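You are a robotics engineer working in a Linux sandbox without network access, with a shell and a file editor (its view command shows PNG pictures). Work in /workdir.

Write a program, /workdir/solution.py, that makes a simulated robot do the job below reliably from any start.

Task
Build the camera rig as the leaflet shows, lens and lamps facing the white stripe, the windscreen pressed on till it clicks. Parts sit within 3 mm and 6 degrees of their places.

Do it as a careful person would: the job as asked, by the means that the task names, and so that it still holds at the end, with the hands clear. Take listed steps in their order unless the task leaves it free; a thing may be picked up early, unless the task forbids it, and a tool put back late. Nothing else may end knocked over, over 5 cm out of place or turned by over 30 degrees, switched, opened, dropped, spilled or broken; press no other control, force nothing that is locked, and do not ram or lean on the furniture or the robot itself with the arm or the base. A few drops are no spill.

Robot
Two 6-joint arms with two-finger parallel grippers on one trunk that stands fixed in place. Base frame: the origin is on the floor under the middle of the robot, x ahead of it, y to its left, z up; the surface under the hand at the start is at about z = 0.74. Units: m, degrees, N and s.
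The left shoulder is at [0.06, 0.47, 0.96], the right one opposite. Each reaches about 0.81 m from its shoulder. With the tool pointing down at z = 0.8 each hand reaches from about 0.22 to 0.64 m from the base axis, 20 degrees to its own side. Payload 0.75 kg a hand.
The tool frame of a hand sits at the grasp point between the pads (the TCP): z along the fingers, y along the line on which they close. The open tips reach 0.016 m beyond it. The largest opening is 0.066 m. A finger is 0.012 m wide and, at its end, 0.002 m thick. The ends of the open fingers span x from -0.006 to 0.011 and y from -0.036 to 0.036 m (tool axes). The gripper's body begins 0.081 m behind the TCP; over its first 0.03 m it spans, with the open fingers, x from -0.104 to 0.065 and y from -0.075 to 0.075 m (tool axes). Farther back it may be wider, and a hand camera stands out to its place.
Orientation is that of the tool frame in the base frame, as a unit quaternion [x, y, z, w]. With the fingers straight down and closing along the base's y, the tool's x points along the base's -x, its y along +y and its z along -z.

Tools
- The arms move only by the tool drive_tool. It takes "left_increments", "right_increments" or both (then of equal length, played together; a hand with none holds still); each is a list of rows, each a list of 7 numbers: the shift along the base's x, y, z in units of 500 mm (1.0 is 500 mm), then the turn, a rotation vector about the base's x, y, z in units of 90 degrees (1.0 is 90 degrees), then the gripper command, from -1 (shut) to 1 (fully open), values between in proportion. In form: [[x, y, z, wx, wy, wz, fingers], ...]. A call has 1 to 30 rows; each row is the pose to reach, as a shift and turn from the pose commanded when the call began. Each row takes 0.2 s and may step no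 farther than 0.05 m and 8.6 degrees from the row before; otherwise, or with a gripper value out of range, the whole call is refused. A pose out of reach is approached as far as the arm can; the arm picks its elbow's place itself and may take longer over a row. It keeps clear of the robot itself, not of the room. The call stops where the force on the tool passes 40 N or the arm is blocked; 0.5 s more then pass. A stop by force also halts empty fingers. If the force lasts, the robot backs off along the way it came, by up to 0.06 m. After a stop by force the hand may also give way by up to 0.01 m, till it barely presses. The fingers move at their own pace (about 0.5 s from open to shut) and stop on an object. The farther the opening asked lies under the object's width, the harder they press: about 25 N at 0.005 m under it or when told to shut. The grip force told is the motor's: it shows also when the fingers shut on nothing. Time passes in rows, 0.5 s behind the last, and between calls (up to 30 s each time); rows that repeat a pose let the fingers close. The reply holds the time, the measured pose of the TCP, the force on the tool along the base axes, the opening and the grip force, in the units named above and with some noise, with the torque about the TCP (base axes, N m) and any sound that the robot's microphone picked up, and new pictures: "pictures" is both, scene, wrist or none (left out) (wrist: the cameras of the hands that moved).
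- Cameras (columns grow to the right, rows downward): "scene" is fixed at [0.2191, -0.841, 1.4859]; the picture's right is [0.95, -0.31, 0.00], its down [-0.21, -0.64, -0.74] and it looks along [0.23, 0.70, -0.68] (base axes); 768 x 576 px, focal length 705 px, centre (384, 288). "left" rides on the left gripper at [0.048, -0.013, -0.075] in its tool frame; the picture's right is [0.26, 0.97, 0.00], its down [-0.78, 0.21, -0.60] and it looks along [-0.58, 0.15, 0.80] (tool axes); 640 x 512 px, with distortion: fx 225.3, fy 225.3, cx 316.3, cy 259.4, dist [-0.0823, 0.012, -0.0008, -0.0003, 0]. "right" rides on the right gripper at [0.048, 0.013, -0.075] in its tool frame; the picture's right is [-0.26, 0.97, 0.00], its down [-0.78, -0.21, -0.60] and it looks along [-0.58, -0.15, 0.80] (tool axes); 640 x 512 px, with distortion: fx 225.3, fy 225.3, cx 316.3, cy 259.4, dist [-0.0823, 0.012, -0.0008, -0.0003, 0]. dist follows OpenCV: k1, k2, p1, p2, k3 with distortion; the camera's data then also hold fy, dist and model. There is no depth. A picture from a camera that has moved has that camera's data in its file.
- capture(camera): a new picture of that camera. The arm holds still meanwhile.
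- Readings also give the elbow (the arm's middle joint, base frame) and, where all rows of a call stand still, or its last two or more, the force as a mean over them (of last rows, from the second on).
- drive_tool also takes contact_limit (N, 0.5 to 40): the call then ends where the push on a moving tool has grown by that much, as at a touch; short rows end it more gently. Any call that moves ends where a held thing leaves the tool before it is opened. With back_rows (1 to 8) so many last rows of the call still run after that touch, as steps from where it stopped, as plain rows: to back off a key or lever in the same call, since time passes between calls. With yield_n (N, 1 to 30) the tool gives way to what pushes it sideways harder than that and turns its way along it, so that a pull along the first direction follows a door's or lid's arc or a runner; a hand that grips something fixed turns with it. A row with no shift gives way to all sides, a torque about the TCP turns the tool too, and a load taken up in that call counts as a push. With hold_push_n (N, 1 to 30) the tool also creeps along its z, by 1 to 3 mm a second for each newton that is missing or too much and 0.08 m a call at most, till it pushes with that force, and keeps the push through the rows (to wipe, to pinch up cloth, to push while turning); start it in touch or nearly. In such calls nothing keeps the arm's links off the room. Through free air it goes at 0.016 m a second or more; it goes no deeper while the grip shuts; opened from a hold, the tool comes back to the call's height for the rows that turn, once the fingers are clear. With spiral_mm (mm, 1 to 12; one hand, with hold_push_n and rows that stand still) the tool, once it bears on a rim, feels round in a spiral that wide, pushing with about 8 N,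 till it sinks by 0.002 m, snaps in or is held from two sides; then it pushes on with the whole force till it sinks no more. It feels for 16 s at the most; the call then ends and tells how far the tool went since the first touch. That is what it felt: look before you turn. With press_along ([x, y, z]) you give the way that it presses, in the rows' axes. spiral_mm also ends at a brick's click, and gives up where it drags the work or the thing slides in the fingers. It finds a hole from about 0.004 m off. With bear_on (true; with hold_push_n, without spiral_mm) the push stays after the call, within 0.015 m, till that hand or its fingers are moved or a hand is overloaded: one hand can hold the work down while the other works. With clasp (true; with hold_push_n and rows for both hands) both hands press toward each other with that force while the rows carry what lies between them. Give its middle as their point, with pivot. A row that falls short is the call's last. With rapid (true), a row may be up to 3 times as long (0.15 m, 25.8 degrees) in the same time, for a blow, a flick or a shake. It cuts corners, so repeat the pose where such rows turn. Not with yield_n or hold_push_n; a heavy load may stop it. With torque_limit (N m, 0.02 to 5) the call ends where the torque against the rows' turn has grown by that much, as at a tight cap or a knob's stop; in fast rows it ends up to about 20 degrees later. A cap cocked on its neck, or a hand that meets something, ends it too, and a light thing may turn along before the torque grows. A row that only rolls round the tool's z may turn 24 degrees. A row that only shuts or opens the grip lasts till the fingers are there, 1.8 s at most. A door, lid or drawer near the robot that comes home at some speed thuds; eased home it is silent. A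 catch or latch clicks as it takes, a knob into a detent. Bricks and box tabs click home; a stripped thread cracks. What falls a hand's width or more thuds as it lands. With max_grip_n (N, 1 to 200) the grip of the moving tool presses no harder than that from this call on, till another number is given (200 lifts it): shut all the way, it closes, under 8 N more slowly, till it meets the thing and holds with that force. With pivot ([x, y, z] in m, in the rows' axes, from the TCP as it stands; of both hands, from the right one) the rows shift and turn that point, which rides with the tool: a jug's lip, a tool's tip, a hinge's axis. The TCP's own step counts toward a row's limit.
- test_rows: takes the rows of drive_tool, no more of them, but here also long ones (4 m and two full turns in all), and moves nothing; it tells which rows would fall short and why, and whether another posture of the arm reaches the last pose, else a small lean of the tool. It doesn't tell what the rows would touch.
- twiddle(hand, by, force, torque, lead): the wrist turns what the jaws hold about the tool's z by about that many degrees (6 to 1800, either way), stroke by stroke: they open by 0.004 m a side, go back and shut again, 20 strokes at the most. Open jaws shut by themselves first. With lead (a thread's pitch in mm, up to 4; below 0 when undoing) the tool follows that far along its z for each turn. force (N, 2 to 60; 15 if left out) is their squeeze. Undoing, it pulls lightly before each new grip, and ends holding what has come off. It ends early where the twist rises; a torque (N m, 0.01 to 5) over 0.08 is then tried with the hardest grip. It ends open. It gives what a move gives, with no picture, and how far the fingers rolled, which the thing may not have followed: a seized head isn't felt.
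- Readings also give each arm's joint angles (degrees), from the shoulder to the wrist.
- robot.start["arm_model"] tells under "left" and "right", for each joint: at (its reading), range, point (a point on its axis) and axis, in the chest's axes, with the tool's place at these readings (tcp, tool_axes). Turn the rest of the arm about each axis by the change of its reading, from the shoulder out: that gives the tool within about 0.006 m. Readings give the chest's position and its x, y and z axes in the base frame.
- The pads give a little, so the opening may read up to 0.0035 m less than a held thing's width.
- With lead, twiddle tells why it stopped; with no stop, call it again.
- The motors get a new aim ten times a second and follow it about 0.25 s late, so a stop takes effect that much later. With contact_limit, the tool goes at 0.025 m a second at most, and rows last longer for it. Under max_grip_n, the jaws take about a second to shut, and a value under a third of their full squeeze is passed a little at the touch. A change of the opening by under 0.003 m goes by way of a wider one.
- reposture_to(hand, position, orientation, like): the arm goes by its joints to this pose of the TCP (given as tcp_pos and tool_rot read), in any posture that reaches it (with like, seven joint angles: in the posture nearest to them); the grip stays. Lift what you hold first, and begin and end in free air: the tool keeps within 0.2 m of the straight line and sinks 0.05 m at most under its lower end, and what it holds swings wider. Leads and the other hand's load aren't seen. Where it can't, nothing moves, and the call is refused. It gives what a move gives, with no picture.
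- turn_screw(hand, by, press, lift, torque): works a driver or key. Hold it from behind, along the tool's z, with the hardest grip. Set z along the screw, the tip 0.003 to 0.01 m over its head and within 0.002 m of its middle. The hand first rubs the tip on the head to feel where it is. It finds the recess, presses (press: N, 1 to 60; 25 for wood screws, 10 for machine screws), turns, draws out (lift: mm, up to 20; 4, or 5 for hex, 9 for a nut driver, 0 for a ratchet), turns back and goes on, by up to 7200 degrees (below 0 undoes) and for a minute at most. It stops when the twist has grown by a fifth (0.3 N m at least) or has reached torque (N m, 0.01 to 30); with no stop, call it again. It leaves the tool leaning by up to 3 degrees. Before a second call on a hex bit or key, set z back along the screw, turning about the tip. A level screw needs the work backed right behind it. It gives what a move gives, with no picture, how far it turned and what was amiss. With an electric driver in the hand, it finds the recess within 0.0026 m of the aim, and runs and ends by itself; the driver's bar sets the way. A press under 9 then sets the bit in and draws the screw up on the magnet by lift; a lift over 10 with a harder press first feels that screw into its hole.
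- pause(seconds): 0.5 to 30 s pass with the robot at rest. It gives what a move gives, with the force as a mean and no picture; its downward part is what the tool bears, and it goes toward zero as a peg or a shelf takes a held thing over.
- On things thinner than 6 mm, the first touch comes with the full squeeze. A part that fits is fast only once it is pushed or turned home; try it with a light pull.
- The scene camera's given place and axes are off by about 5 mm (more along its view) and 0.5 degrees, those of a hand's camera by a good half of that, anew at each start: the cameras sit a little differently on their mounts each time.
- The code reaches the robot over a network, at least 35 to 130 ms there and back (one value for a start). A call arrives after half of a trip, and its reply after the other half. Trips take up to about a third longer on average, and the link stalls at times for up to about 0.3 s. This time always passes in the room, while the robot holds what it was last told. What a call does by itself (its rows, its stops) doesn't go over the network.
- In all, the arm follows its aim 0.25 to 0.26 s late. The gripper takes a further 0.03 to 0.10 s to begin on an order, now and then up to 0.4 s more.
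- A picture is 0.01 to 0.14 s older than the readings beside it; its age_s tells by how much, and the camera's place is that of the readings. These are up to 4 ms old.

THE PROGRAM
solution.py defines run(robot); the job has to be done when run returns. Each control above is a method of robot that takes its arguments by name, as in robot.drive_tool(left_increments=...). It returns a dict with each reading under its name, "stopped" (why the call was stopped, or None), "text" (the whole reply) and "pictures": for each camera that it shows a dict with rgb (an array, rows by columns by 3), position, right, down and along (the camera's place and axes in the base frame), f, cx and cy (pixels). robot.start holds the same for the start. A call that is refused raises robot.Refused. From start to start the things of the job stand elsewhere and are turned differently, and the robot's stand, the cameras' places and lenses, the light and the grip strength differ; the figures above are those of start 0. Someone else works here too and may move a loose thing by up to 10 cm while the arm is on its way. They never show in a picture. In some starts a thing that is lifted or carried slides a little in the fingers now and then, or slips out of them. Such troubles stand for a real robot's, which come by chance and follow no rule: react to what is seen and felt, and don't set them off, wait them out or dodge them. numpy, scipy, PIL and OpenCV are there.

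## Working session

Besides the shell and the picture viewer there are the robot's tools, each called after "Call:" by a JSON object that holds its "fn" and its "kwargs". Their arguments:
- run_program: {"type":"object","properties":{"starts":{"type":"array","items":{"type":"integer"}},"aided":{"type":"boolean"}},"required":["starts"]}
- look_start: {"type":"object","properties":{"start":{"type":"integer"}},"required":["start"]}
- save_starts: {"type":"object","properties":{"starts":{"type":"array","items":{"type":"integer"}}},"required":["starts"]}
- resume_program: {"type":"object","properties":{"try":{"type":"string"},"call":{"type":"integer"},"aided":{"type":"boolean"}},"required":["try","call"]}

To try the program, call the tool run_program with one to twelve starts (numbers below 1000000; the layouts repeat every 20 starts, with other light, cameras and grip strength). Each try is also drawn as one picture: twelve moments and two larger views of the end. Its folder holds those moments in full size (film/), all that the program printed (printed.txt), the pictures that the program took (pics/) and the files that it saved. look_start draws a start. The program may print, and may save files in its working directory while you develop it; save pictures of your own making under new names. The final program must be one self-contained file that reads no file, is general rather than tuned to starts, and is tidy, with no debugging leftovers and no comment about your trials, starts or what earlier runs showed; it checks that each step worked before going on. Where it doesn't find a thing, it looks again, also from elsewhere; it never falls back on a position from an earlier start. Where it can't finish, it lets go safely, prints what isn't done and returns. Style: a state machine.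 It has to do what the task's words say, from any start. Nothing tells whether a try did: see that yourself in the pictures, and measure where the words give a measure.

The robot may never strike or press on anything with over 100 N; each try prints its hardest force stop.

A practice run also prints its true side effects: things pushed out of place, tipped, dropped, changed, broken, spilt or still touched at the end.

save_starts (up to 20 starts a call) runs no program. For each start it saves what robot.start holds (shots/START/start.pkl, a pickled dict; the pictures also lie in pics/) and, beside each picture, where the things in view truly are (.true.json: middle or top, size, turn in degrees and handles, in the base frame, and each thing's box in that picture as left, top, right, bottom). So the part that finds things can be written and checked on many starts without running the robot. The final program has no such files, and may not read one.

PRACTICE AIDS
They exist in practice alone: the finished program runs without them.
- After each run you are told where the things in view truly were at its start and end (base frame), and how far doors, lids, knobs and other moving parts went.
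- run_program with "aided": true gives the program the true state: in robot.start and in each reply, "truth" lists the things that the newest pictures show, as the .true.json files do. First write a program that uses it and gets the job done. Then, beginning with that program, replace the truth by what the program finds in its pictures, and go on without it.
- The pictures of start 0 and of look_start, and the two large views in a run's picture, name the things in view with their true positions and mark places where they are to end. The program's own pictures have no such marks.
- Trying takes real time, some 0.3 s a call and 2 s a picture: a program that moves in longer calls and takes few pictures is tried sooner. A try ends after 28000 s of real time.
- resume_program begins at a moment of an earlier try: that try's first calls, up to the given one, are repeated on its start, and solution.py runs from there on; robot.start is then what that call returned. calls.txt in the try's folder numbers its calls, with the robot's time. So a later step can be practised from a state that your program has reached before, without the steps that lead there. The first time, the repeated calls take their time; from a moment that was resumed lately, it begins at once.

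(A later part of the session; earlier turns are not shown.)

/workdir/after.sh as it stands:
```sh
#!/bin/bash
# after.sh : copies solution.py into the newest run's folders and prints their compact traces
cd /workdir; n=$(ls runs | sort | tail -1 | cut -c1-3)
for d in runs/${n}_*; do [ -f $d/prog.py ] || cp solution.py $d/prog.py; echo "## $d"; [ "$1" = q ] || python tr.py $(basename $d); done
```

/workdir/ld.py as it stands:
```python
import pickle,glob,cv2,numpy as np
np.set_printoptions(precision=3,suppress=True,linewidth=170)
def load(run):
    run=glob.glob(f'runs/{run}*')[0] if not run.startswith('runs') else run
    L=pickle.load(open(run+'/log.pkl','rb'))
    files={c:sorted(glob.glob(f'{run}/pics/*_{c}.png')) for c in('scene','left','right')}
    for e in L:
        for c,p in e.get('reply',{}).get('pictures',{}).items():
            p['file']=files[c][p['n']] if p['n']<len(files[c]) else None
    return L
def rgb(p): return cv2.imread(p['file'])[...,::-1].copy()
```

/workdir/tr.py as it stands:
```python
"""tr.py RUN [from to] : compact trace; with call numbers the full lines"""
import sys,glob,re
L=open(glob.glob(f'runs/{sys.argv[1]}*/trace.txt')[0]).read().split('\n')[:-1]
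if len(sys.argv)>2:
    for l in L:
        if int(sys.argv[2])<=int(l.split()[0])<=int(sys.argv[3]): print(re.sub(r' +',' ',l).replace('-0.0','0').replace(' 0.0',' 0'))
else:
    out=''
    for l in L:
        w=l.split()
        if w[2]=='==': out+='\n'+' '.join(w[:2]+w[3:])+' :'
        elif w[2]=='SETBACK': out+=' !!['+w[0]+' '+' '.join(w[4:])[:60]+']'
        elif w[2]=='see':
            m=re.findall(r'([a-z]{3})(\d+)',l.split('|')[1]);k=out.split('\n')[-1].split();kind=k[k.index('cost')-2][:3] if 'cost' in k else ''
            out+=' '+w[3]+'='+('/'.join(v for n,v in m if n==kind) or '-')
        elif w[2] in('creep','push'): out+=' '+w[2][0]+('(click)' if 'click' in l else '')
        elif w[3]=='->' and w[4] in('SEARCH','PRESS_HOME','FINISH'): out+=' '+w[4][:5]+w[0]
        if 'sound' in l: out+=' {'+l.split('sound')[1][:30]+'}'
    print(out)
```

Call:
{"fn": "run_program", "kwargs": {"starts": [200,201,202,203,204,205,206,207,208,209,210,211], "aided": false}}

```text
start 200: the program ran to its end; ended at 704 s after 322 calls; force stops 0; side effects: none; picture: runs/021_start200/film.png
truly, at the start (base frame, m): rig base middle [0.538, -0.055, 0.751], turned -88.0 degrees; camera riser middle [0.362, 0.074, 0.758], turned 164.0 degrees; video camera middle [0.385, -0.115, 0.773], turned 69.0 degrees; blue battery middle [0.311, 0.216, 0.764], turned -81.0 degrees; memory drive middle [0.335, -0.299, 0.768], turned -80.0 degrees; microphone holder middle [0.682, -0.337, 0.757], turned -114.0 degrees; pencil microphone middle [0.605, 0.206, 0.772], turned -59.0 degrees; shutter remote middle [0.703, -0.167, 0.768], turned 91.0 degrees; lamp pole middle [0.445, 0.19, 0.788], turned -90.0 degrees; panel lamp middle [0.34, 0.4, 0.777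], turned 164.0 degrees; amber filter middle [0.444, 0.28, 0.781], turned -90.0 degrees; blue battery middle [0.645, 0.257, 0.764], turned 87.0 degrees; lamp pole middle [0.405, -0.294, 0.788], turned -80.0 degrees; panel lamp middle [0.486, -0.493, 0.777], turned -176.0 degrees; amber filter middle [0.422, -0.383, 0.781], turned -80.0 degrees; blue battery middle [0.528, -0.323, 0.764], turned -51.0 degrees
truly, at the end (base frame, m): rig base middle [0.538, -0.055, 0.751], turned -88.0 degrees; camera riser middle [0.538, -0.055, 0.772], turned 92.0 degrees; video camera middle [0.523, -0.055, 0.813], turned -88.0 degrees; blue battery middle [0.548, -0.189, 0.884], turned -88.0 degrees; memory drive middle [0.536, -0.014, 0.846], turned 92.0 degrees; microphone holder middle [0.538, -0.051, 0.853], turned 2.0 degrees; pencil microphone middle [0.538, -0.052, 0.885], turned -23.0 degrees; shutter remote middle [0.511, -0.14, 0.776], turned 92.0 degrees; lamp pole middle [0.533, 0.08, 0.788], turned -88.0 degrees; panel lamp middle [0.533, 0.081, 0.853], turned -89.0 degrees; amber filter middle [0.522, 0.081, 0.877], turned 91.0 degrees; blue battery middle [0.539, 0.081, 0.884], turned 91.0 degrees; lamp pole middle [0.542, -0.189, 0.788], turned -88.0 degrees; panel lamp middle [0.542, -0.19, 0.853], turned -88.0 degrees; amber filter middle [0.53, -0.191, 0.877], turned -88.0 degrees; blue battery middle [0.54, -0.09, 0.84], turned -88.0 degrees
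The rig is built.
clock 704 calls 322 real 1453 cpu 198 mem 288 {'right battery': 1}

start 201: the program ran to its end; ended at 751 s after 317 calls; force stops 0; side effects: none; picture: runs/021_start201/film.png
truly, at the start (base frame, m): rig base middle [0.529, -0.022, 0.751], turned 95.0 degrees; camera riser middle [0.299, 0.099, 0.758], turned -165.0 degrees; video camera middle [0.344, -0.01, 0.773], turned -94.0 degrees; blue battery middle [0.257, 0.438, 0.764], turned -39.0 degrees; memory drive middle [0.285, -0.154, 0.768], turned -91.0 degrees; microphone holder middle [0.373, 0.091, 0.757], turned -179.0 degrees; pencil microphone middle [0.428, 0.243, 0.772], turned 138.0 degrees; shutter remote middle [0.47, -0.409, 0.768], turned -15.0 degrees; lamp pole middle [0.395, 0.29, 0.788], turned -90.0 degrees; panel lamp middle [0.609, 0.404, 0.777], turned -80.0 degrees; amber filter middle [0.394, 0.38, 0.781], turned -90.0 degrees; blue battery middle [0.511, 0.297, 0.764], turned -87.0 degrees; lamp pole middle [0.355, -0.163, 0.788], turned -91.0 degrees; panel lamp middle [0.641, -0.347, 0.777], turned 41.0 degrees; amber filter middle [0.355, -0.253, 0.781], turned -91.0 degrees; blue battery middle [0.535, -0.341, 0.764], turned -138.0 degrees
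truly, at the end (base frame, m): rig base middle [0.529, -0.022, 0.751], turned 95.0 degrees; camera riser middle [0.529, -0.022, 0.772], turned -85.0 degrees; video camera middle [0.544, -0.021, 0.813], turned 94.0 degrees; blue battery middle [0.512, 0.112, 0.884], turned 93.0 degrees; memory drive middle [0.533, -0.062, 0.846], turned 94.0 degrees; microphone holder middle [0.529, -0.026, 0.853], turned -175.0 degrees; pencil microphone middle [0.529, -0.026, 0.885], turned 32.0 degrees; shutter remote middle [0.552, 0.065, 0.776], turned 95.0 degrees; lamp pole middle [0.517, 0.112, 0.788], turned -85.0 degrees; panel lamp middle [0.517, 0.112, 0.853], turned 94.0 degrees; amber filter middle [0.528, 0.113, 0.877], turned 94.0 degrees; blue battery middle [0.527, 0.014, 0.84], turned -86.0 degrees; lamp pole middle [0.541, -0.156, 0.788], turned -175.0 degrees; panel lamp middle [0.541, -0.156, 0.853], turned 95.0 degrees; amber filter middle [0.552, -0.156, 0.877], turned -85.0 degrees; blue battery middle [0.536, -0.157, 0.884], turned -85.0 degrees
The rig is built.
clock 751 calls 317 real 1528 cpu 208 mem 296 {'remote': 1, 'camera': 1}

start 202: the program ran to its end; ended at 779 s after 326 calls; force stops 0; side effects: none; picture: runs/021_start202/film.png
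truly, at the start (base frame, m): rig base middle [0.528, -0.048, 0.751], turned -88.0 degrees; camera riser middle [0.584, 0.226, 0.758], turned -116.0 degrees; video camera middle [0.346, -0.079, 0.773], turned 159.0 degrees; blue battery middle [0.367, 0.007, 0.764], turned 26.0 degrees; memory drive middle [0.345, -0.243, 0.768], turned -104.0 degrees; microphone holder middle [0.574, -0.4, 0.757], turned 26.0 degrees; pencil microphone middle [0.665, 0.148, 0.772], turned -84.0 degrees; shutter remote middle [0.581, -0.335, 0.768], turned -66.0 degrees; lamp pole middle [0.407, 0.137, 0.788], turned -85.0 degrees; panel lamp middle [0.52, 0.187, 0.777], turned -87.0 degrees; amber filter middle [0.397, 0.227, 0.781], turned -85.0 degrees; blue battery middle [0.346, 0.338, 0.764], turned 17.0 degrees; lamp pole middle [0.411, -0.268, 0.788], turned -104.0 degrees; panel lamp middle [0.704, -0.415, 0.777], turned -8.0 degrees; amber filter middle [0.39, -0.355, 0.781], turned -104.0 degrees; blue battery middle [0.665, -0.298, 0.764], turned -56.0 degrees
truly, at the end (base frame, m): rig base middle [0.528, -0.049, 0.751], turned -88.0 degrees; camera riser middle [0.528, -0.049, 0.772], turned 92.0 degrees; video camera middle [0.513, -0.049, 0.813], turned -87.0 degrees; blue battery middle [0.53, -0.085, 0.84], turned -87.0 degrees; memory drive middle [0.526, -0.009, 0.846], turned -87.0 degrees; microphone holder middle [0.527, -0.045, 0.853], turned -177.0 degrees; pencil microphone middle [0.527, -0.045, 0.885], turned -108.0 degrees; shutter remote middle [0.502, -0.135, 0.776], turned -88.0 degrees; lamp pole middle [0.523, 0.086, 0.788], turned 2.0 degrees; panel lamp middle [0.522, 0.086, 0.853], turned -87.0 degrees; amber filter middle [0.51, 0.086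, 0.877], turned 93.0 degrees; blue battery middle [0.527, 0.087, 0.884], turned 94.0 degrees; lamp pole middle [0.533, -0.183, 0.788], turned -88.0 degrees; panel lamp middle [0.533, -0.183, 0.853], turned -88.0 degrees; amber filter middle [0.522, -0.184, 0.877], turned -88.0 degrees; green windscreen middle [0.527, -0.045, 0.913], turned -58.0 degrees
left lamp: the part has slipped out
The rig is built.
clock 779 calls 326 real 1610 cpu 240 mem 299 {'riser': 1, 'windscreen': 1, 'left lamp': 2, 'right lamp': 1}

start 203: the program ran to its end; ended at 944 s after 386 calls; force stops 0; side effects: none; picture: runs/021_start203/film.png
truly, at the start (base frame, m): rig base middle [0.445, -0.056, 0.751], turned -103.0 degrees; camera riser middle [0.269, -0.004, 0.758], turned 101.0 degrees; video camera middle [0.249, -0.167, 0.773], turned -65.0 degrees; blue battery middle [0.523, 0.27, 0.764], turned -136.0 degrees; memory drive middle [0.259, -0.282, 0.768], turned -91.0 degrees; microphone holder middle [0.398, -0.268, 0.757], turned -72.0 degrees; pencil microphone middle [0.535, 0.174, 0.772], turned 120.0 degrees; shutter remote middle [0.422, -0.406, 0.768], turned -26.0 degrees; lamp pole middle [0.313, 0.184, 0.788], turned -97.0 degrees; panel lamp middle [0.283, 0.419, 0.777], turned -11.0 degrees; amber filter middle [0.323, 0.274, 0.781], turned -97.0 degrees; blue battery middle [0.434, 0.272, 0.764], turned -150.0 degrees; lamp pole middle [0.329, -0.291, 0.788], turned -91.0 degrees; panel lamp middle [0.532, -0.312, 0.777], turned -144.0 degrees; amber filter middle [0.329, -0.381, 0.781], turned -91.0 degrees; blue battery middle [0.355, -0.488, 0.764], turned 15.0 degrees
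truly, at the end (base frame, m): rig base middle [0.445, -0.056, 0.751], turned -103.0 degrees; camera riser middle [0.445, -0.056, 0.772], turned 77.0 degrees; video camera middle [0.431, -0.052, 0.813], turned -103.0 degrees; blue battery middle [0.48, 0.074, 0.884], turned -103.0 degrees; memory drive middle [0.454, -0.016, 0.846], turned 77.0 degrees; microphone holder middle [0.447, -0.053, 0.853], turned -103.0 degrees; pencil microphone middle [0.447, -0.053, 0.885], turned 138.0 degrees; shutter remote middle [0.396, -0.132, 0.776], turned -103.0 degrees; lamp pole middle [0.475, 0.075, 0.788], turned -103.0 degrees; panel lamp middle [0.414, -0.188, 0.853], turned -103.0 degrees; amber filter middle [0.464, 0.078, 0.877], turned -103.0 degrees; blue battery middle [0.419, -0.189, 0.884], turned -103.0 degrees; lamp pole middle [0.414, -0.188, 0.788], turned -13.0 degrees; panel lamp middle [0.475, 0.075, 0.853], turned -103.0 degrees; amber filter middle [0.402, -0.185, 0.877], turned -103.0 degrees; blue battery middle [0.438, -0.091, 0.84], turned 77.0 degrees
left lamp: the part lies the other way round
right lamp: no way to take the part
right lamp: no way to take the part
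right lamp: no way to take the part
The rig is built.
clock 944 calls 386 real 1874 cpu 309 mem 295 {'left lamp': 2, 'right lamp': 7, 'right battery': 1}

start 204: the program ran to its end; ended at 763 s after 319 calls; force stops 0; side effects: none; picture: runs/021_start204/film.png
truly, at the start (base frame, m): rig base middle [0.446, -0.052, 0.751], turned -93.0 degrees; camera riser middle [0.308, 0.082, 0.758], turned -11.0 degrees; video camera middle [0.289, -0.134, 0.773], turned -99.0 degrees; blue battery middle [0.271, -0.005, 0.764], turned -103.0 degrees; memory drive middle [0.352, -0.275, 0.768], turned -91.0 degrees; microphone holder middle [0.584, -0.146, 0.757], turned -112.0 degrees; pencil microphone middle [0.424, 0.457, 0.772], turned 62.0 degrees; shutter remote middle [0.514, -0.352, 0.768], turned 153.0 degrees; lamp pole middle [0.439, 0.218, 0.788], turned -92.0 degrees; panel lamp middle [0.584, 0.004, 0.777], turned -87.0 degrees; amber filter middle [0.441, 0.308, 0.781], turned -92.0 degrees; blue battery middle [0.522, 0.218, 0.764], turned -1.0 degrees; lamp pole middle [0.422, -0.285, 0.788], turned -91.0 degrees; panel lamp middle [0.703, -0.267, 0.777], turned 152.0 degrees; amber filter middle [0.421, -0.375, 0.781], turned -91.0 degrees; blue battery middle [0.287, -0.462, 0.764], turned 79.0 degrees
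truly, at the end (base frame, m): rig base middle [0.446, -0.052, 0.751], turned -93.0 degrees; camera riser middle [0.446, -0.052, 0.772], turned -92.0 degrees; video camera middle [0.431, -0.051, 0.813], turned -92.0 degrees; blue battery middle [0.445, -0.088, 0.84], turned -92.0 degrees; memory drive middle [0.447, -0.012, 0.846], turned 88.0 degrees; microphone holder middle [0.446, -0.049, 0.853], turned -92.0 degrees; pencil microphone middle [0.446, -0.048, 0.885], turned -88.0 degrees; shutter remote middle [0.411, -0.136, 0.776], turned 88.0 degrees; lamp pole middle [0.452, 0.082, 0.788], turned -93.0 degrees; panel lamp middle [0.452, 0.083, 0.853], turned -93.0 degrees; amber filter middle [0.441, 0.084, 0.877], turned -93.0 degrees; blue battery middle [0.457, 0.082, 0.884], turned -93.0 degrees; lamp pole middle [0.438, -0.187, 0.788], turned -93.0 degrees; panel lamp middle [0.438, -0.187, 0.853], turned -93.0 degrees; amber filter middle [0.427, -0.187, 0.877], turned -93.0 degrees; blue battery middle [0.444, -0.187, 0.884], turned 87.0 degrees
remote: no way to take the part
The rig is built.
clock 763 calls 319 real 1569 cpu 239 mem 307 {'remote': 3}

start 205: the program ran to its end; ended at 819 s after 373 calls; force stops 0; side effects: none; picture: runs/021_start205/film.png
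truly, at the start (base frame, m): rig base middle [0.429, 0.051, 0.751], turned 90.0 degrees; camera riser middle [0.368, 0.386, 0.758], turned -86.0 degrees; video camera middle [0.254, 0.061, 0.773], turned -6.0 degrees; blue battery middle [0.445, 0.29, 0.764], turned -127.0 degrees; memory drive middle [0.271, -0.229, 0.768], turned -88.0 degrees; microphone holder middle [0.534, 0.125, 0.757], turned -45.0 degrees; pencil microphone middle [0.424, 0.412, 0.772], turned -52.0 degrees; shutter remote middle [0.43, -0.161, 0.768], turned 75.0 degrees; lamp pole middle [0.29, 0.273, 0.788], turned -88.0 degrees; panel lamp middle [0.558, 0.297, 0.777], turned -35.0 degrees; amber filter middle [0.285, 0.362, 0.781], turned -88.0 degrees; blue battery middle [0.215, 0.147, 0.764], turned -81.0 degrees; lamp pole middle [0.342, -0.235, 0.788], turned -88.0 degrees; panel lamp middle [0.542, -0.078, 0.777], turned -89.0 degrees; amber filter middle [0.346, -0.325, 0.781], turned -88.0 degrees; blue battery middle [0.259, -0.047, 0.764], turned -66.0 degrees
truly, at the end (base frame, m): rig base middle [0.429, 0.051, 0.751], turned 90.0 degrees; camera riser middle [0.429, 0.051, 0.772], turned -90.0 degrees; video camera middle [0.443, 0.05, 0.813], turned 89.0 degrees; blue battery middle [0.429, 0.086, 0.84], turned -91.0 degrees; memory drive middle [0.428, 0.01, 0.846], turned 90.0 degrees; microphone holder middle [0.428, 0.047, 0.853], turned -91.0 degrees; pencil microphone middle [0.428, 0.047, 0.885], turned -35.0 degrees; shutter remote middle [0.46, 0.136, 0.776], turned -90.0 degrees; lamp pole middle [0.43, 0.186, 0.788], turned 0.0 degrees; panel lamp middle [0.428, -0.084, 0.853], turned 89.0 degrees; amber filter middle [0.441, 0.187, 0.877], turned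 89.0 degrees; blue battery middle [0.425, 0.186, 0.884], turned -91.0 degrees; lamp pole middle [0.429, -0.084, 0.788], turned 0.0 degrees; panel lamp middle [0.43, 0.186, 0.853], turned 89.0 degrees; amber filter middle [0.439, -0.084, 0.877], turned -91.0 degrees; blue battery middle [0.423, -0.083, 0.884], turned -91.0 degrees
left battery: can't see how the part sits in the hand
The rig is built.
clock 819 calls 373 real 1667 cpu 225 mem 304 {'remote': 1, 'left lamp': 1, 'right lamp': 1, 'left battery': 1}

start 206: the program ran to its end; ended at 671 s after 304 calls; force stops 0; side effects: none; picture: runs/021_start206/film.png
truly, at the start (base frame, m): rig base middle [0.506, 0.005, 0.751], turned -83.0 degrees; camera riser middle [0.341, 0.121, 0.758], turned 59.0 degrees; video camera middle [0.308, -0.045, 0.773], turned -159.0 degrees; blue battery middle [0.514, 0.449, 0.764], turned 176.0 degrees; memory drive middle [0.286, -0.209, 0.768], turned -97.0 degrees; microphone holder middle [0.237, -0.141, 0.757], turned 7.0 degrees; pencil microphone middle [0.254, 0.157, 0.772], turned -80.0 degrees; shutter remote middle [0.702, -0.293, 0.768], turned -142.0 degrees; lamp pole middle [0.395, 0.246, 0.788], turned -86.0 degrees; panel lamp middle [0.564, 0.288, 0.777], turned 162.0 degrees; amber filter middle [0.387, 0.335, 0.781], turned -86.0 degrees; blue battery middle [0.464, 0.334, 0.764], turned -28.0 degrees; lamp pole middle [0.355, -0.225, 0.788], turned -97.0 degrees; panel lamp middle [0.467, -0.282, 0.777], turned -5.0 degrees; amber filter middle [0.345, -0.314, 0.781], turned -97.0 degrees; blue battery middle [0.481, -0.342, 0.764], turned -61.0 degrees
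truly, at the end (base frame, m): rig base middle [0.506, 0.005, 0.751], turned -83.0 degrees; camera riser middle [0.506, 0.005, 0.772], turned -83.0 degrees; video camera middle [0.491, 0.003, 0.813], turned -82.0 degrees; blue battery middle [0.495, 0.139, 0.884], turned 97.0 degrees; memory drive middle [0.5, 0.044, 0.846], turned 98.0 degrees; microphone holder middle [0.505, 0.007, 0.853], turned -82.0 degrees; pencil microphone middle [0.505, 0.007, 0.885], turned 47.0 degrees; shutter remote middle [0.486, -0.082, 0.776], turned -83.0 degrees; lamp pole middle [0.49, 0.139, 0.788], turned -83.0 degrees; panel lamp middle [0.49, 0.139, 0.853], turned -83.0 degrees; amber filter middle [0.479, 0.138, 0.877], turned -83.0 degrees; blue battery middle [0.526, -0.128, 0.884], turned -83.0 degrees; lamp pole middle [0.522, -0.129, 0.788], turned -173.0 degrees; panel lamp middle [0.522, -0.128, 0.853], turned -83.0 degrees; amber filter middle [0.511, -0.13, 0.877], turned -83.0 degrees; blue battery middle [0.511, -0.031, 0.84], turned -82.0 degrees
left lamp: the part has slid in the fingers
right battery: the part has slid in the fingers
The rig is built.
clock 671 calls 304 real 1385 cpu 189 mem 300 {'left lamp': 1, 'right battery': 2}

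start 207: the program ran to its end; ended at 777 s after 343 calls; force stops 0; side effects: none; picture: runs/021_start207/film.png
truly, at the start (base frame, m): rig base middle [0.47, 0.05, 0.751], turned -90.0 degrees; camera riser middle [0.255, 0.04, 0.758], turned 101.0 degrees; video camera middle [0.341, 0.157, 0.773], turned -73.0 degrees; blue battery middle [0.572, 0.321, 0.764], turned 64.0 degrees; memory drive middle [0.264, -0.063, 0.768], turned -92.0 degrees; microphone holder middle [0.332, -0.272, 0.757], turned 123.0 degrees; pencil microphone middle [0.548, 0.265, 0.772], turned 24.0 degrees; shutter remote middle [0.538, -0.366, 0.768], turned 41.0 degrees; lamp pole middle [0.357, 0.314, 0.788], turned -82.0 degrees; panel lamp middle [0.622, 0.208, 0.777], turned 75.0 degrees; amber filter middle [0.343, 0.403, 0.781], turned -82.0 degrees; blue battery middle [0.523, 0.343, 0.764], turned -127.0 degrees; lamp pole middle [0.334, -0.074, 0.788], turned -92.0 degrees; panel lamp middle [0.599, 0.043, 0.777], turned -161.0 degrees; amber filter middle [0.332, -0.164, 0.781], turned -92.0 degrees; blue battery middle [0.373, -0.326, 0.764], turned -99.0 degrees
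truly, at the end (base frame, m): rig base middle [0.47, 0.05, 0.751], turned -90.0 degrees; camera riser middle [0.47, 0.05, 0.772], turned 91.0 degrees; video camera middle [0.455, 0.049, 0.813], turned -89.0 degrees; blue battery middle [0.475, 0.185, 0.884], turned 91.0 degrees; memory drive middle [0.469, 0.09, 0.846], turned -88.0 degrees; microphone holder middle [0.47, 0.052, 0.853], turned 1.0 degrees; pencil microphone middle [0.47, 0.052, 0.885], turned -25.0 degrees; shutter remote middle [0.44, -0.035, 0.776], turned 90.0 degrees; lamp pole middle [0.47, 0.185, 0.788], turned -90.0 degrees; panel lamp middle [0.47, 0.185, 0.853], turned -89.0 degrees; amber filter middle [0.459, 0.185, 0.877], turned -89.0 degrees; blue battery middle [0.471, 0.013, 0.84], turned 91.0 degrees; lamp pole middle [0.47, -0.085, 0.788], turned -180.0 degrees; panel lamp middle [0.47, -0.085, 0.853], turned -90.0 degrees; amber filter middle [0.459, -0.085, 0.877], turned -90.0 degrees; blue battery middle [0.475, -0.085, 0.884], turned -90.0 degrees
camera: the part lies the other way round
The rig is built.
clock 777 calls 343 real 1581 cpu 213 mem 295 {'riser': 2, 'camera': 2}

start 208: the program ran to its end; ended at 801 s after 359 calls; force stops 0; side effects: none; picture: runs/021_start208/film.png
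truly, at the start (base frame, m): rig base middle [0.47, 0.15, 0.751], turned -90.0 degrees; camera riser middle [0.309, 0.219, 0.758], turned -110.0 degrees; video camera middle [0.315, 0.064, 0.773], turned 30.0 degrees; blue battery middle [0.351, 0.326, 0.764], turned -67.0 degrees; memory drive middle [0.305, -0.114, 0.768], turned -103.0 degrees; microphone holder middle [0.425, -0.314, 0.757], turned -164.0 degrees; pencil microphone middle [0.508, 0.472, 0.772], turned -76.0 degrees; shutter remote middle [0.709, -0.199, 0.768], turned 154.0 degrees; lamp pole middle [0.374, 0.402, 0.788], turned -89.0 degrees; panel lamp middle [0.583, 0.413, 0.777], turned 26.0 degrees; amber filter middle [0.371, 0.492, 0.781], turned -89.0 degrees; blue battery middle [0.235, 0.308, 0.764], turned 106.0 degrees; lamp pole middle [0.371, -0.138, 0.788], turned -103.0 degrees; panel lamp middle [0.585, -0.007, 0.777], turned -178.0 degrees; amber filter middle [0.352, -0.226, 0.781], turned -103.0 degrees; blue battery middle [0.253, -0.04, 0.764], turned -54.0 degrees
truly, at the end (base frame, m): rig base middle [0.47, 0.15, 0.751], turned -90.0 degrees; camera riser middle [0.47, 0.15, 0.772], turned -90.0 degrees; video camera middle [0.456, 0.149, 0.813], turned -90.0 degrees; blue battery middle [0.471, 0.113, 0.84], turned -90.0 degrees; memory drive middle [0.471, 0.189, 0.846], turned -90.0 degrees; microphone holder middle [0.471, 0.153, 0.853], turned 180.0 degrees; pencil microphone middle [0.471, 0.153, 0.885], turned -114.0 degrees; shutter remote middle [0.44, 0.065, 0.776], turned 90.0 degrees; lamp pole middle [0.47, 0.285, 0.788], turned 0.0 degrees; panel lamp middle [0.47, 0.285, 0.853], turned -90.0 degrees; amber filter middle [0.458, 0.285, 0.877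], turned -90.0 degrees; blue battery middle [0.475, 0.015, 0.884], turned -90.0 degrees; lamp pole middle [0.47, 0.015, 0.788], turned 0.0 degrees; panel lamp middle [0.47, 0.015, 0.853], turned -90.0 degrees; amber filter middle [0.459, 0.014, 0.877], turned -90.0 degrees; blue battery middle [0.475, 0.285, 0.884], turned -91.0 degrees
The rig is built.
clock 801 calls 359 real 1656 cpu 243 mem 303 {'riser': 2, 'remote': 1, 'holder': 1}

start 209: the program ran to its end; ended at 708 s after 304 calls; force stops 0; side effects: none; picture: runs/021_start209/film.png
truly, at the start (base frame, m): rig base middle [0.482, 0.005, 0.751], turned -90.0 degrees; camera riser middle [0.335, 0.195, 0.758], turned -97.0 degrees; video camera middle [0.28, -0.029, 0.773], turned -84.0 degrees; blue battery middle [0.249, 0.166, 0.764], turned -148.0 degrees; memory drive middle [0.339, -0.235, 0.768], turned -88.0 degrees; microphone holder middle [0.249, -0.42, 0.757], turned 4.0 degrees; pencil microphone middle [0.534, 0.361, 0.772], turned -29.0 degrees; shutter remote middle [0.257, -0.248, 0.768], turned -13.0 degrees; lamp pole middle [0.44, 0.294, 0.788], turned -89.0 degrees; panel lamp middle [0.555, 0.245, 0.777], turned -63.0 degrees; amber filter middle [0.438, 0.384, 0.781], turned -89.0 degrees; blue battery middle [0.4, 0.215, 0.764], turned -80.0 degrees; lamp pole middle [0.41, -0.241, 0.788], turned -88.0 degrees; panel lamp middle [0.553, -0.322, 0.777], turned 82.0 degrees; amber filter middle [0.414, -0.331, 0.781], turned -88.0 degrees; blue battery middle [0.381, -0.452, 0.764], turned 59.0 degrees
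truly, at the end (base frame, m): rig base middle [0.482, 0.005, 0.751], turned -90.0 degrees; camera riser middle [0.483, 0.005, 0.772], turned 90.0 degrees; video camera middle [0.468, 0.004, 0.813], turned -90.0 degrees; blue battery middle [0.488, -0.131, 0.884], turned 90.0 degrees; memory drive middle [0.483, 0.045, 0.846], turned 90.0 degrees; microphone holder middle [0.483, 0.007, 0.853], turned -90.0 degrees; pencil microphone middle [0.482, 0.007, 0.885], turned -139.0 degrees; shutter remote middle [0.452, -0.081, 0.776], turned -90.0 degrees; lamp pole middle [0.482, 0.14, 0.788], turned -89.0 degrees; panel lamp middle [0.482, 0.14, 0.853], turned -89.0 degrees; amber filter middle [0.47, 0.14, 0.877], turned -89.0 degrees; blue battery middle [0.487, 0.139, 0.884], turned -89.0 degrees; lamp pole middle [0.483, -0.13, 0.788], turned -90.0 degrees; panel lamp middle [0.482, -0.13, 0.853], turned -90.0 degrees; amber filter middle [0.471, -0.13, 0.877], turned -90.0 degrees; blue battery middle [0.483, -0.031, 0.84], turned -90.0 degrees
The rig is built.
clock 707 calls 304 real 1446 cpu 181 mem 294 {}

start 210: the program ran to its end; ended at 815 s after 370 calls; force stops 0; side effects: none; picture: runs/021_start210/film.png
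truly, at the start (base frame, m): rig base middle [0.52, 0.1, 0.751], turned -90.0 degrees; camera riser middle [0.405, 0.171, 0.758], turned -130.0 degrees; video camera middle [0.383, -0.007, 0.773], turned -65.0 degrees; blue battery middle [0.603, 0.381, 0.764], turned -69.0 degrees; memory drive middle [0.416, -0.154, 0.768], turned -102.0 degrees; microphone holder middle [0.317, -0.256, 0.757], turned -65.0 degrees; pencil microphone middle [0.331, 0.093, 0.772], turned -104.0 degrees; shutter remote middle [0.633, -0.281, 0.768], turned -115.0 degrees; lamp pole middle [0.479, 0.379, 0.788], turned -87.0 degrees; panel lamp middle [0.659, 0.213, 0.777], turned -98.0 degrees; amber filter middle [0.472, 0.469, 0.781], turned -87.0 degrees; blue battery middle [0.388, 0.275, 0.764], turned 118.0 degrees; lamp pole middle [0.483, -0.177, 0.788], turned -102.0 degrees; panel lamp middle [0.587, -0.145, 0.777], turned 99.0 degrees; amber filter middle [0.465, -0.265, 0.781], turned -102.0 degrees; blue battery middle [0.298, -0.185, 0.764], turned 61.0 degrees
truly, at the end (base frame, m): rig base middle [0.52, 0.1, 0.751], turned -90.0 degrees; camera riser middle [0.52, 0.1, 0.772], turned -90.0 degrees; video camera middle [0.505, 0.101, 0.813], turned -90.0 degrees; blue battery middle [0.52, 0.065, 0.84], turned -90.0 degrees; memory drive middle [0.52, 0.141, 0.846], turned -90.0 degrees; microphone holder middle [0.52, 0.104, 0.853], turned 180.0 degrees; pencil microphone middle [0.519, 0.104, 0.885], turned -53.0 degrees; shutter remote middle [0.49, 0.015, 0.776], turned -90.0 degrees; lamp pole middle [0.52, 0.235, 0.788], turned -90.0 degrees; panel lamp middle [0.52, 0.235, 0.853], turned -89.0 degrees; amber filter middle [0.508, 0.235, 0.877],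 turned -90.0 degrees; blue battery middle [0.525, 0.235, 0.884], turned 91.0 degrees; lamp pole middle [0.52, -0.035, 0.788], turned 180.0 degrees; panel lamp middle [0.52, -0.035, 0.853], turned -90.0 degrees; amber filter middle [0.508, -0.035, 0.877], turned -90.0 degrees; blue battery middle [0.525, -0.035, 0.884], turned -90.0 degrees
The rig is built.
clock 815 calls 370 real 1647 cpu 241 mem 298 {'riser': 2, 'drive': 1, 'holder': 1, 'right lamp': 1}

start 211: the program ran to its end; ended at 755 s after 318 calls; force stops 0; side effects: none; picture: runs/021_start211/film.png
truly, at the start (base frame, m): rig base middle [0.459, -0.049, 0.751], turned -90.0 degrees; camera riser middle [0.304, 0.031, 0.758], turned 96.0 degrees; video camera middle [0.281, -0.106, 0.773], turned -100.0 degrees; blue battery middle [0.347, 0.096, 0.764], turned -142.0 degrees; memory drive middle [0.341, -0.277, 0.768], turned -87.0 degrees; microphone holder middle [0.379, -0.465, 0.757], turned 169.0 degrees; pencil microphone middle [0.364, -0.053, 0.772], turned -18.0 degrees; shutter remote middle [0.537, -0.26, 0.768], turned 175.0 degrees; lamp pole middle [0.445, 0.239, 0.788], turned -90.0 degrees; panel lamp middle [0.577, 0.157, 0.777], turned -180.0 degrees; amber filter middle [0.445, 0.329, 0.781], turned -90.0 degrees; blue battery middle [0.262, 0.157, 0.764], turned -112.0 degrees; lamp pole middle [0.412, -0.281, 0.788], turned -87.0 degrees; panel lamp middle [0.504, -0.332, 0.777], turned 114.0 degrees; amber filter middle [0.417, -0.371, 0.781], turned -87.0 degrees; blue battery middle [0.355, -0.121, 0.764], turned 110.0 degrees
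truly, at the end (base frame, m): rig base middle [0.459, -0.049, 0.751], turned -90.0 degrees; camera riser middle [0.459, -0.049, 0.772], turned 91.0 degrees; video camera middle [0.444, -0.05, 0.813], turned -88.0 degrees; blue battery middle [0.463, 0.086, 0.884], turned -88.0 degrees; memory drive middle [0.458, -0.01, 0.846], turned -88.0 degrees; microphone holder middle [0.459, -0.046, 0.853], turned -178.0 degrees; pencil microphone middle [0.458, -0.046, 0.885], turned 3.0 degrees; shutter remote middle [0.43, -0.135, 0.776], turned 90.0 degrees; lamp pole middle [0.458, 0.086, 0.788], turned -179.0 degrees; panel lamp middle [0.459, -0.184, 0.853], turned -89.0 degrees; amber filter middle [0.446, 0.085, 0.877], turned -88.0 degrees; blue battery middle [0.465, -0.184, 0.884], turned -89.0 degrees; lamp pole middle [0.46, -0.184, 0.788], turned -89.0 degrees; panel lamp middle [0.458, 0.085, 0.853], turned -88.0 degrees; amber filter middle [0.448, -0.185, 0.877], turned -89.0 degrees; blue battery middle [0.46, -0.085, 0.84], turned 92.0 degrees
The rig is built.
clock 755 calls 318 real 1589 cpu 242 mem 309 {'left lamp': 1, 'right lamp': 1}
```

```bash
cd /workdir; ./after.sh q >/dev/null; cp -r src src_021; ls runs/021_start202; python tr.py 021_start203 | cut -c1-420 | tail -12; python tr.py 021_start204 | cut -c1-300 | head -6;  python tr.py 021_start205 | cut -c1-300 | tail -5; python tr.py 021_start207 | cut -c1-300 | head -8
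```

```text
calls.txt
film
film.png
log.pkl
pics
printed.txt
prog.py
solution.py
trace.txt
158 345 left pole pole left cost 0.2 seats lean 9>10 w 16 : l13=83 l14=80 c l15=70 l16=78 l17=82 c l18=80 c PRESS168 p l19=85
172 378 right pole pole right cost 0.1 seats lean 10>10 w 16 : r61=73 r62=84 c r63=82 r64=85 r65=82 c r66=82 c c c p p r67=85 r68=82 c c c c p p r69=79 r70=83 c PRESS195 p r71=90
199 421 left lamp lamp right cost 4.4 stop lean 0>0 w 36 : r72=46 !![200 the part lies the other way round]
200 426 left lamp lamp right cost 4.3 stop lean 0>0 w 36 : r73=78 r74=74 c r75=73 r76=74 p p r77=80
212 453 left lamp lamp left cost 0.3 seats lean 10>10 w 36 : l20=78 l21=78 c c c l22=75 l23=77 l24=78 c l25=79 c c c c PRESS227 p l26=77 SEARC231 l27=- !![232 no way to take the part] SEARC232 r78=- r79=- r80=- r81=- r82=- r83=- l28=- r84=- r85=- l29=- l30=- l31=- !![250 no way to take the part] SEARC250 r86=- l32=- r87=- r88=- l33=- r89=- l34=- !![263 no way to take the part] SEARC263 l35=- r90=-
266 687 right lamp lamp left cost 4.2 stop lean 10>10 w 36 : l36=78 l37=78 c l38=75 l39=73 p p l40=83
278 722 right lamp lamp right cost 0.1 seats lean 10>10 w 36 : r91=78 r92=77 c r93=77 r94=78 r95=79 c r96=79 c c c p PRESS291 p r97=70 r98=77
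297 764 left battery battery left cost 1.5 seats lean 20>20 w 33 : l41=94 l42=94 c l43=91 l44=88 l45=90 c l46=88 c c c c p p l47=89 l48=89 c c c c p PRESS318 p l49=91
323 807 right battery battery left cost 5.0 stop lean 0>0 w 33 : l50=97 l51=96 c l52=91 l53=93 p p l54=98
334 834 right battery battery right cost 1.0 seats lean 0>0 w 15 : r99=91 r100=88 c r101=87 r102=87 r103=88 c r104=88 c p PRESS345 p r105=92
350 867 left filter filter left cost 1.4 seats lean 12>10 w 30 : l55=78 l56=83 c l57=88 l58=84 l59=87 c l60=85 c c p PRESS362 p l61=93
368 906 right filter filter right cost 0.9 seats lean 8>10 w 30 : r106=75 r107=78 c r108=84 r109=81 r110=82 c r111=82 c PRESS378 p r112=88 FINIS386

6 16 riser riser right cost 1.7 seats lean 20>20 w 50 : r6=74 r7=73 c r8=73 r9=70 r10=69 c r11=70 c c c c p p r12=73 r13=70 c PRESS23 p r14=75 SEARC27 r15=- r16=- !![29 no way to take the part] SEARC29 r17=- r18=- r19=- r20=- r21=- r22=-
35 133 remote remote right cost 0.7 seats lean 28>20 w 28 : r23=30 SEARC36 r24=- r25=- r26=- l6=-
41 171 remote remote right cost 0.1 seats lean 10>10 w 28 : r27=62 r28=56 c r29=58 r30=71 r31=73 c r32=73 c PRESS51 p r33=81
55 209 camera camera right cost 1.2 seats lean 0>1 w 42 : r34=65 r35=64 c r36=67 r37=64 r38=62 c r39=62 c c c c p PRESS69 p r40=58 l7=66
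75 255 drive drive right cost 1.4 seats lean 20>20 w 10 : r41=69 r42=75 c r43=79 r44=76 r45=78 c r46=79 c c c PRESS88 p r47=73
282 622 right lamp lamp left cost 0.2 seats lean 10>10 w 36 : l66=78 l67=80 c l68=73 l69=76 l70=76 c l71=76 c PRESS293 p l72=79
297 663 left battery battery right cost 1.0 seats lean 10>10 w 15 : r58=88 r59=87 c c c r60=0 !![305 can't see how the part sits in the hand] p r61=84 r62=87 c r63=86 c PRESS311 p r64=89
316 703 right battery battery left cost 1.0 seats lean 0>0 w 33 : l73=83 l74=84 c l75=85 l76=84 l77=83 c l78=82 c c c c PRESS329 p l79=87
334 739 left filter filter right cost 1.3 seats lean 8>10 w 30 : r65=78 r66=81 c r67=84 r68=80 r69=82 c r70=82 c c c PRESS346 p r71=81
352 775 right filter filter left cost 1.5 seats lean 2>0 w 30 : l80=74 l81=71 c l82=79 l83=77 l84=78 c l85=78 c c PRESS364 p l86=76 FINIS373

6 16 riser lamp right cost 9.5 stop lean 50>50 w 36 : r6=84 r7=82 c c r8=79 r9=78 p p r10=80
22 90 riser lamp left cost 9.8 stop lean 30>30 w 40 : l6=77 l7=77 c c l8=74 l9=72 p p l10=76
37 135 riser riser left cost 1.4 seats lean 10>10 w 38 : l11=86 l12=84 c l13=78 l14=78 l15=76 c l16=78 c c c p p p l17=76 l18=76 c c c p PRESS57 p p l19=80
62 185 remote remote right cost 0.4 seats lean 10>10 w 28 : r11=83 r12=81 c r13=77 r14=85 r15=85 c r16=85 c PRESS72 p r17=94
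76 217 camera camera left cost 1.3 seats lean 10>10 w 42 : l20=13 SEARC78 r18=-
80 234 camera camera left cost 11.8 stop lean 20>70 w 42 : l21=85 !![82 the part lies the other way round]
83 253 camera camera left cost 1.4 seats lean 10>10 w 42 : l22=77 l23=77 c c l24=78 l25=80 l26=78 c l27=78 c PRESS94 p l28=70
```

View /workdir/runs/021_start202/film.png

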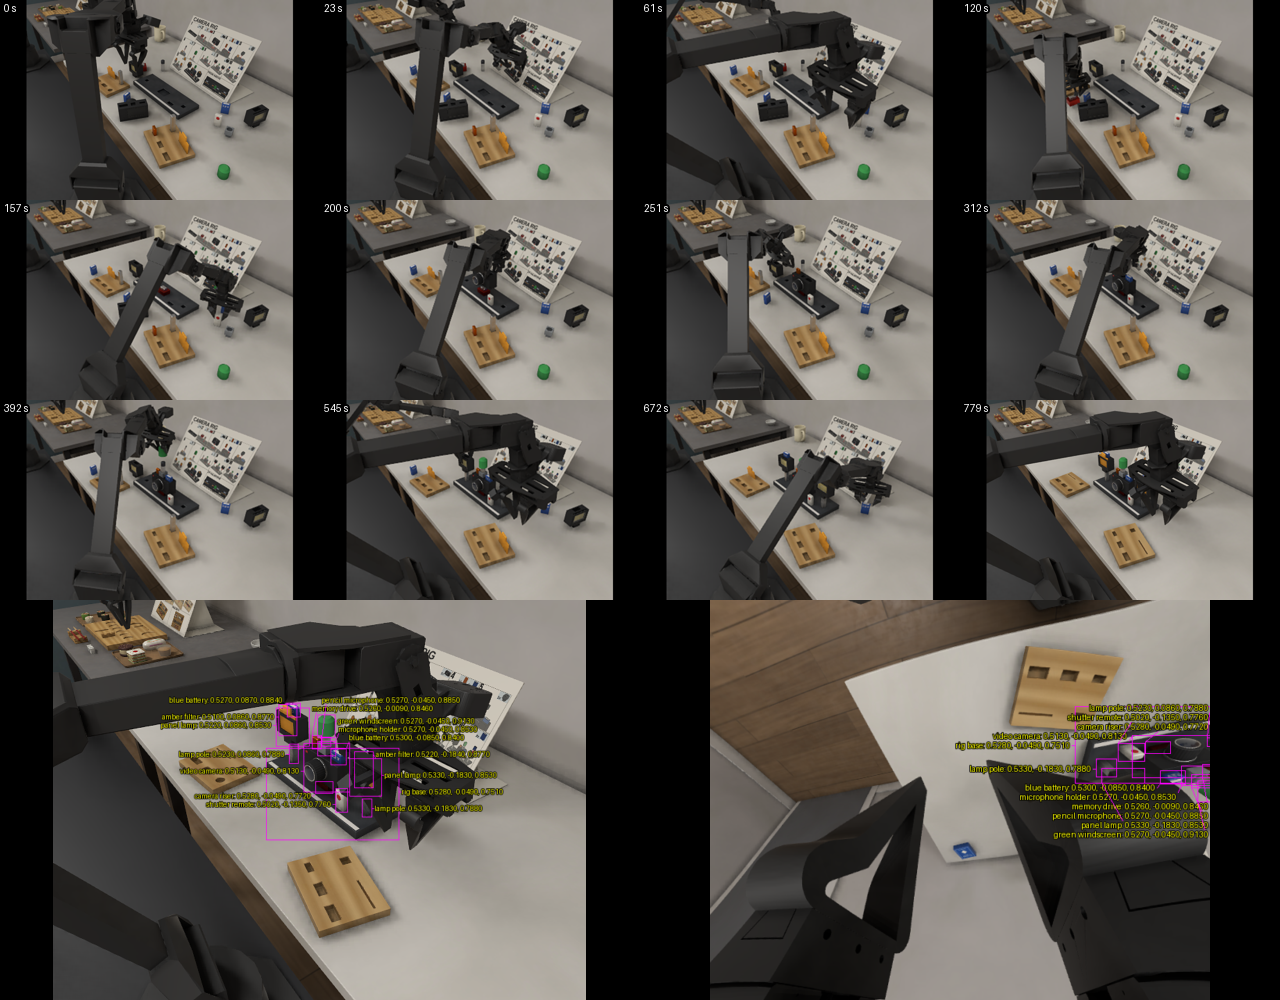

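```bash
cd /workdir && python - <<'E'
import cv2,glob,numpy as np
fs=sorted(glob.glob('runs/021_start202/pics/*right.png'));fl=sorted(glob.glob('runs/021_start202/pics/*left.png'))
ims=[cv2.imread(f) for f in (fs[-1],fl[1])]
cv2.imwrite('v/a.png',np.hstack(ims))
E
```

```text
(no output)
```

View /workdir/v/a.png

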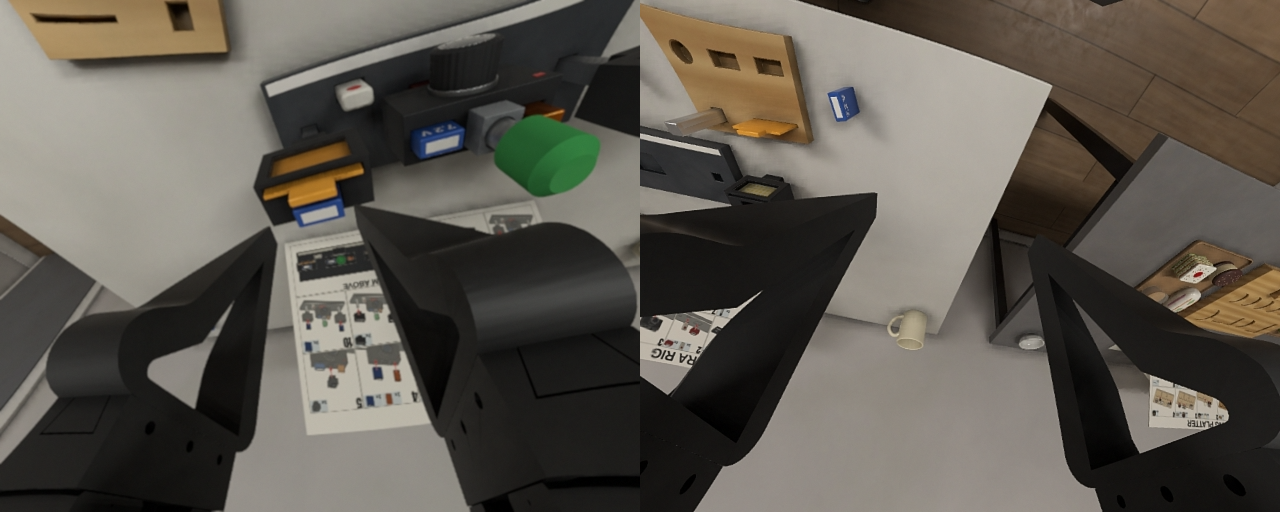

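```bash
cd /workdir && export OMP_NUM_THREADS=1 OPENBLAS_NUM_THREADS=1; rm -rf /tmp/snap/015* /tmp/snap/017*; (python rp.py 021_start203 270 > /tmp/rp1.log 2>&1 &) ; python rp.py 021_start204 42 >/tmp/rp2.log 2>&1;  python rp.py 021_start207 84 >/tmp/rp2.log 2>&1; python rp.py 021_start205 312 >/tmp/rp2.log 2>&1; python tr.py 021_start203 226 266 | grep -v travel | cut -c1-150
```

```text
226 485 creep 1 miss -0.5 0.5 16.5 0.6 1.1 -0.1 | F 1.0 -1.7 0.6 w 35.3
227 486 creep 2 miss -0.6 -1.5 6.7 0.6 1.2 0 | F 1.6 -1.4 0.7 w 35.3
227 486 insert -> PRESS_HOME
228 487 slide 2 miss -0.4 -2.5 1.2 0.2 1.3 0 | F -2.4 4.3 1.7 w 35.3
228 487 press_home -> CHECK
229 488 push 2 miss -0.6 -2.3 1.7 0.2 1.3 0 | F 3.6 -3.4 -1.1 w 35.3
230 489 grip 2 seat 0 0 0.8 0 0 0 | F 2.0 -1.5 0.1 w 44.3
231 491 see l26 seat -0.2 0.2 1.5 0.4 0.3 -0.2 | lam77
231 491 check -> CHOOSE
231 491 choose -> SEARCH
232 494 see l27 | pol85
232 494 search -> CHOOSE
232 494 SETBACK choose no way to take the part
232 494 recover -> CHOOSE
232 494 choose -> SEARCH
234 506 see r78 | pol69
236 512 see r79 | 
237 517 see r80 | 
239 526 see r81 | pol68
240 532 see r82 | pol84
241 541 see r83 | 
243 552 see l28 | pol89
245 563 see r84 | 
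246 569 see r85 | 
248 577 see l29 | 
249 583 see l30 | pol90
250 589 see l31 | 
250 589 search -> CHOOSE
250 589 SETBACK choose no way to take the part
250 589 recover -> CHOOSE
250 589 choose -> SEARCH
252 604 see r86 | 
254 612 see l32 | 
256 623 see r87 | pol78
257 633 see r88 | rig30 pol81
259 646 see l33 | pol86
261 658 see r89 | pol86
263 669 see l34 | 
263 669 search -> CHOOSE
263 669 SETBACK choose no way to take the part
263 669 recover -> CHOOSE
263 669 choose -> SEARCH
264 679 see l35 | pol86
266 687 see r90 | 
266 687 search -> CHOOSE
266 687 == right lamp lamp left cost 4.2 stop lean 10>10 w 36
```

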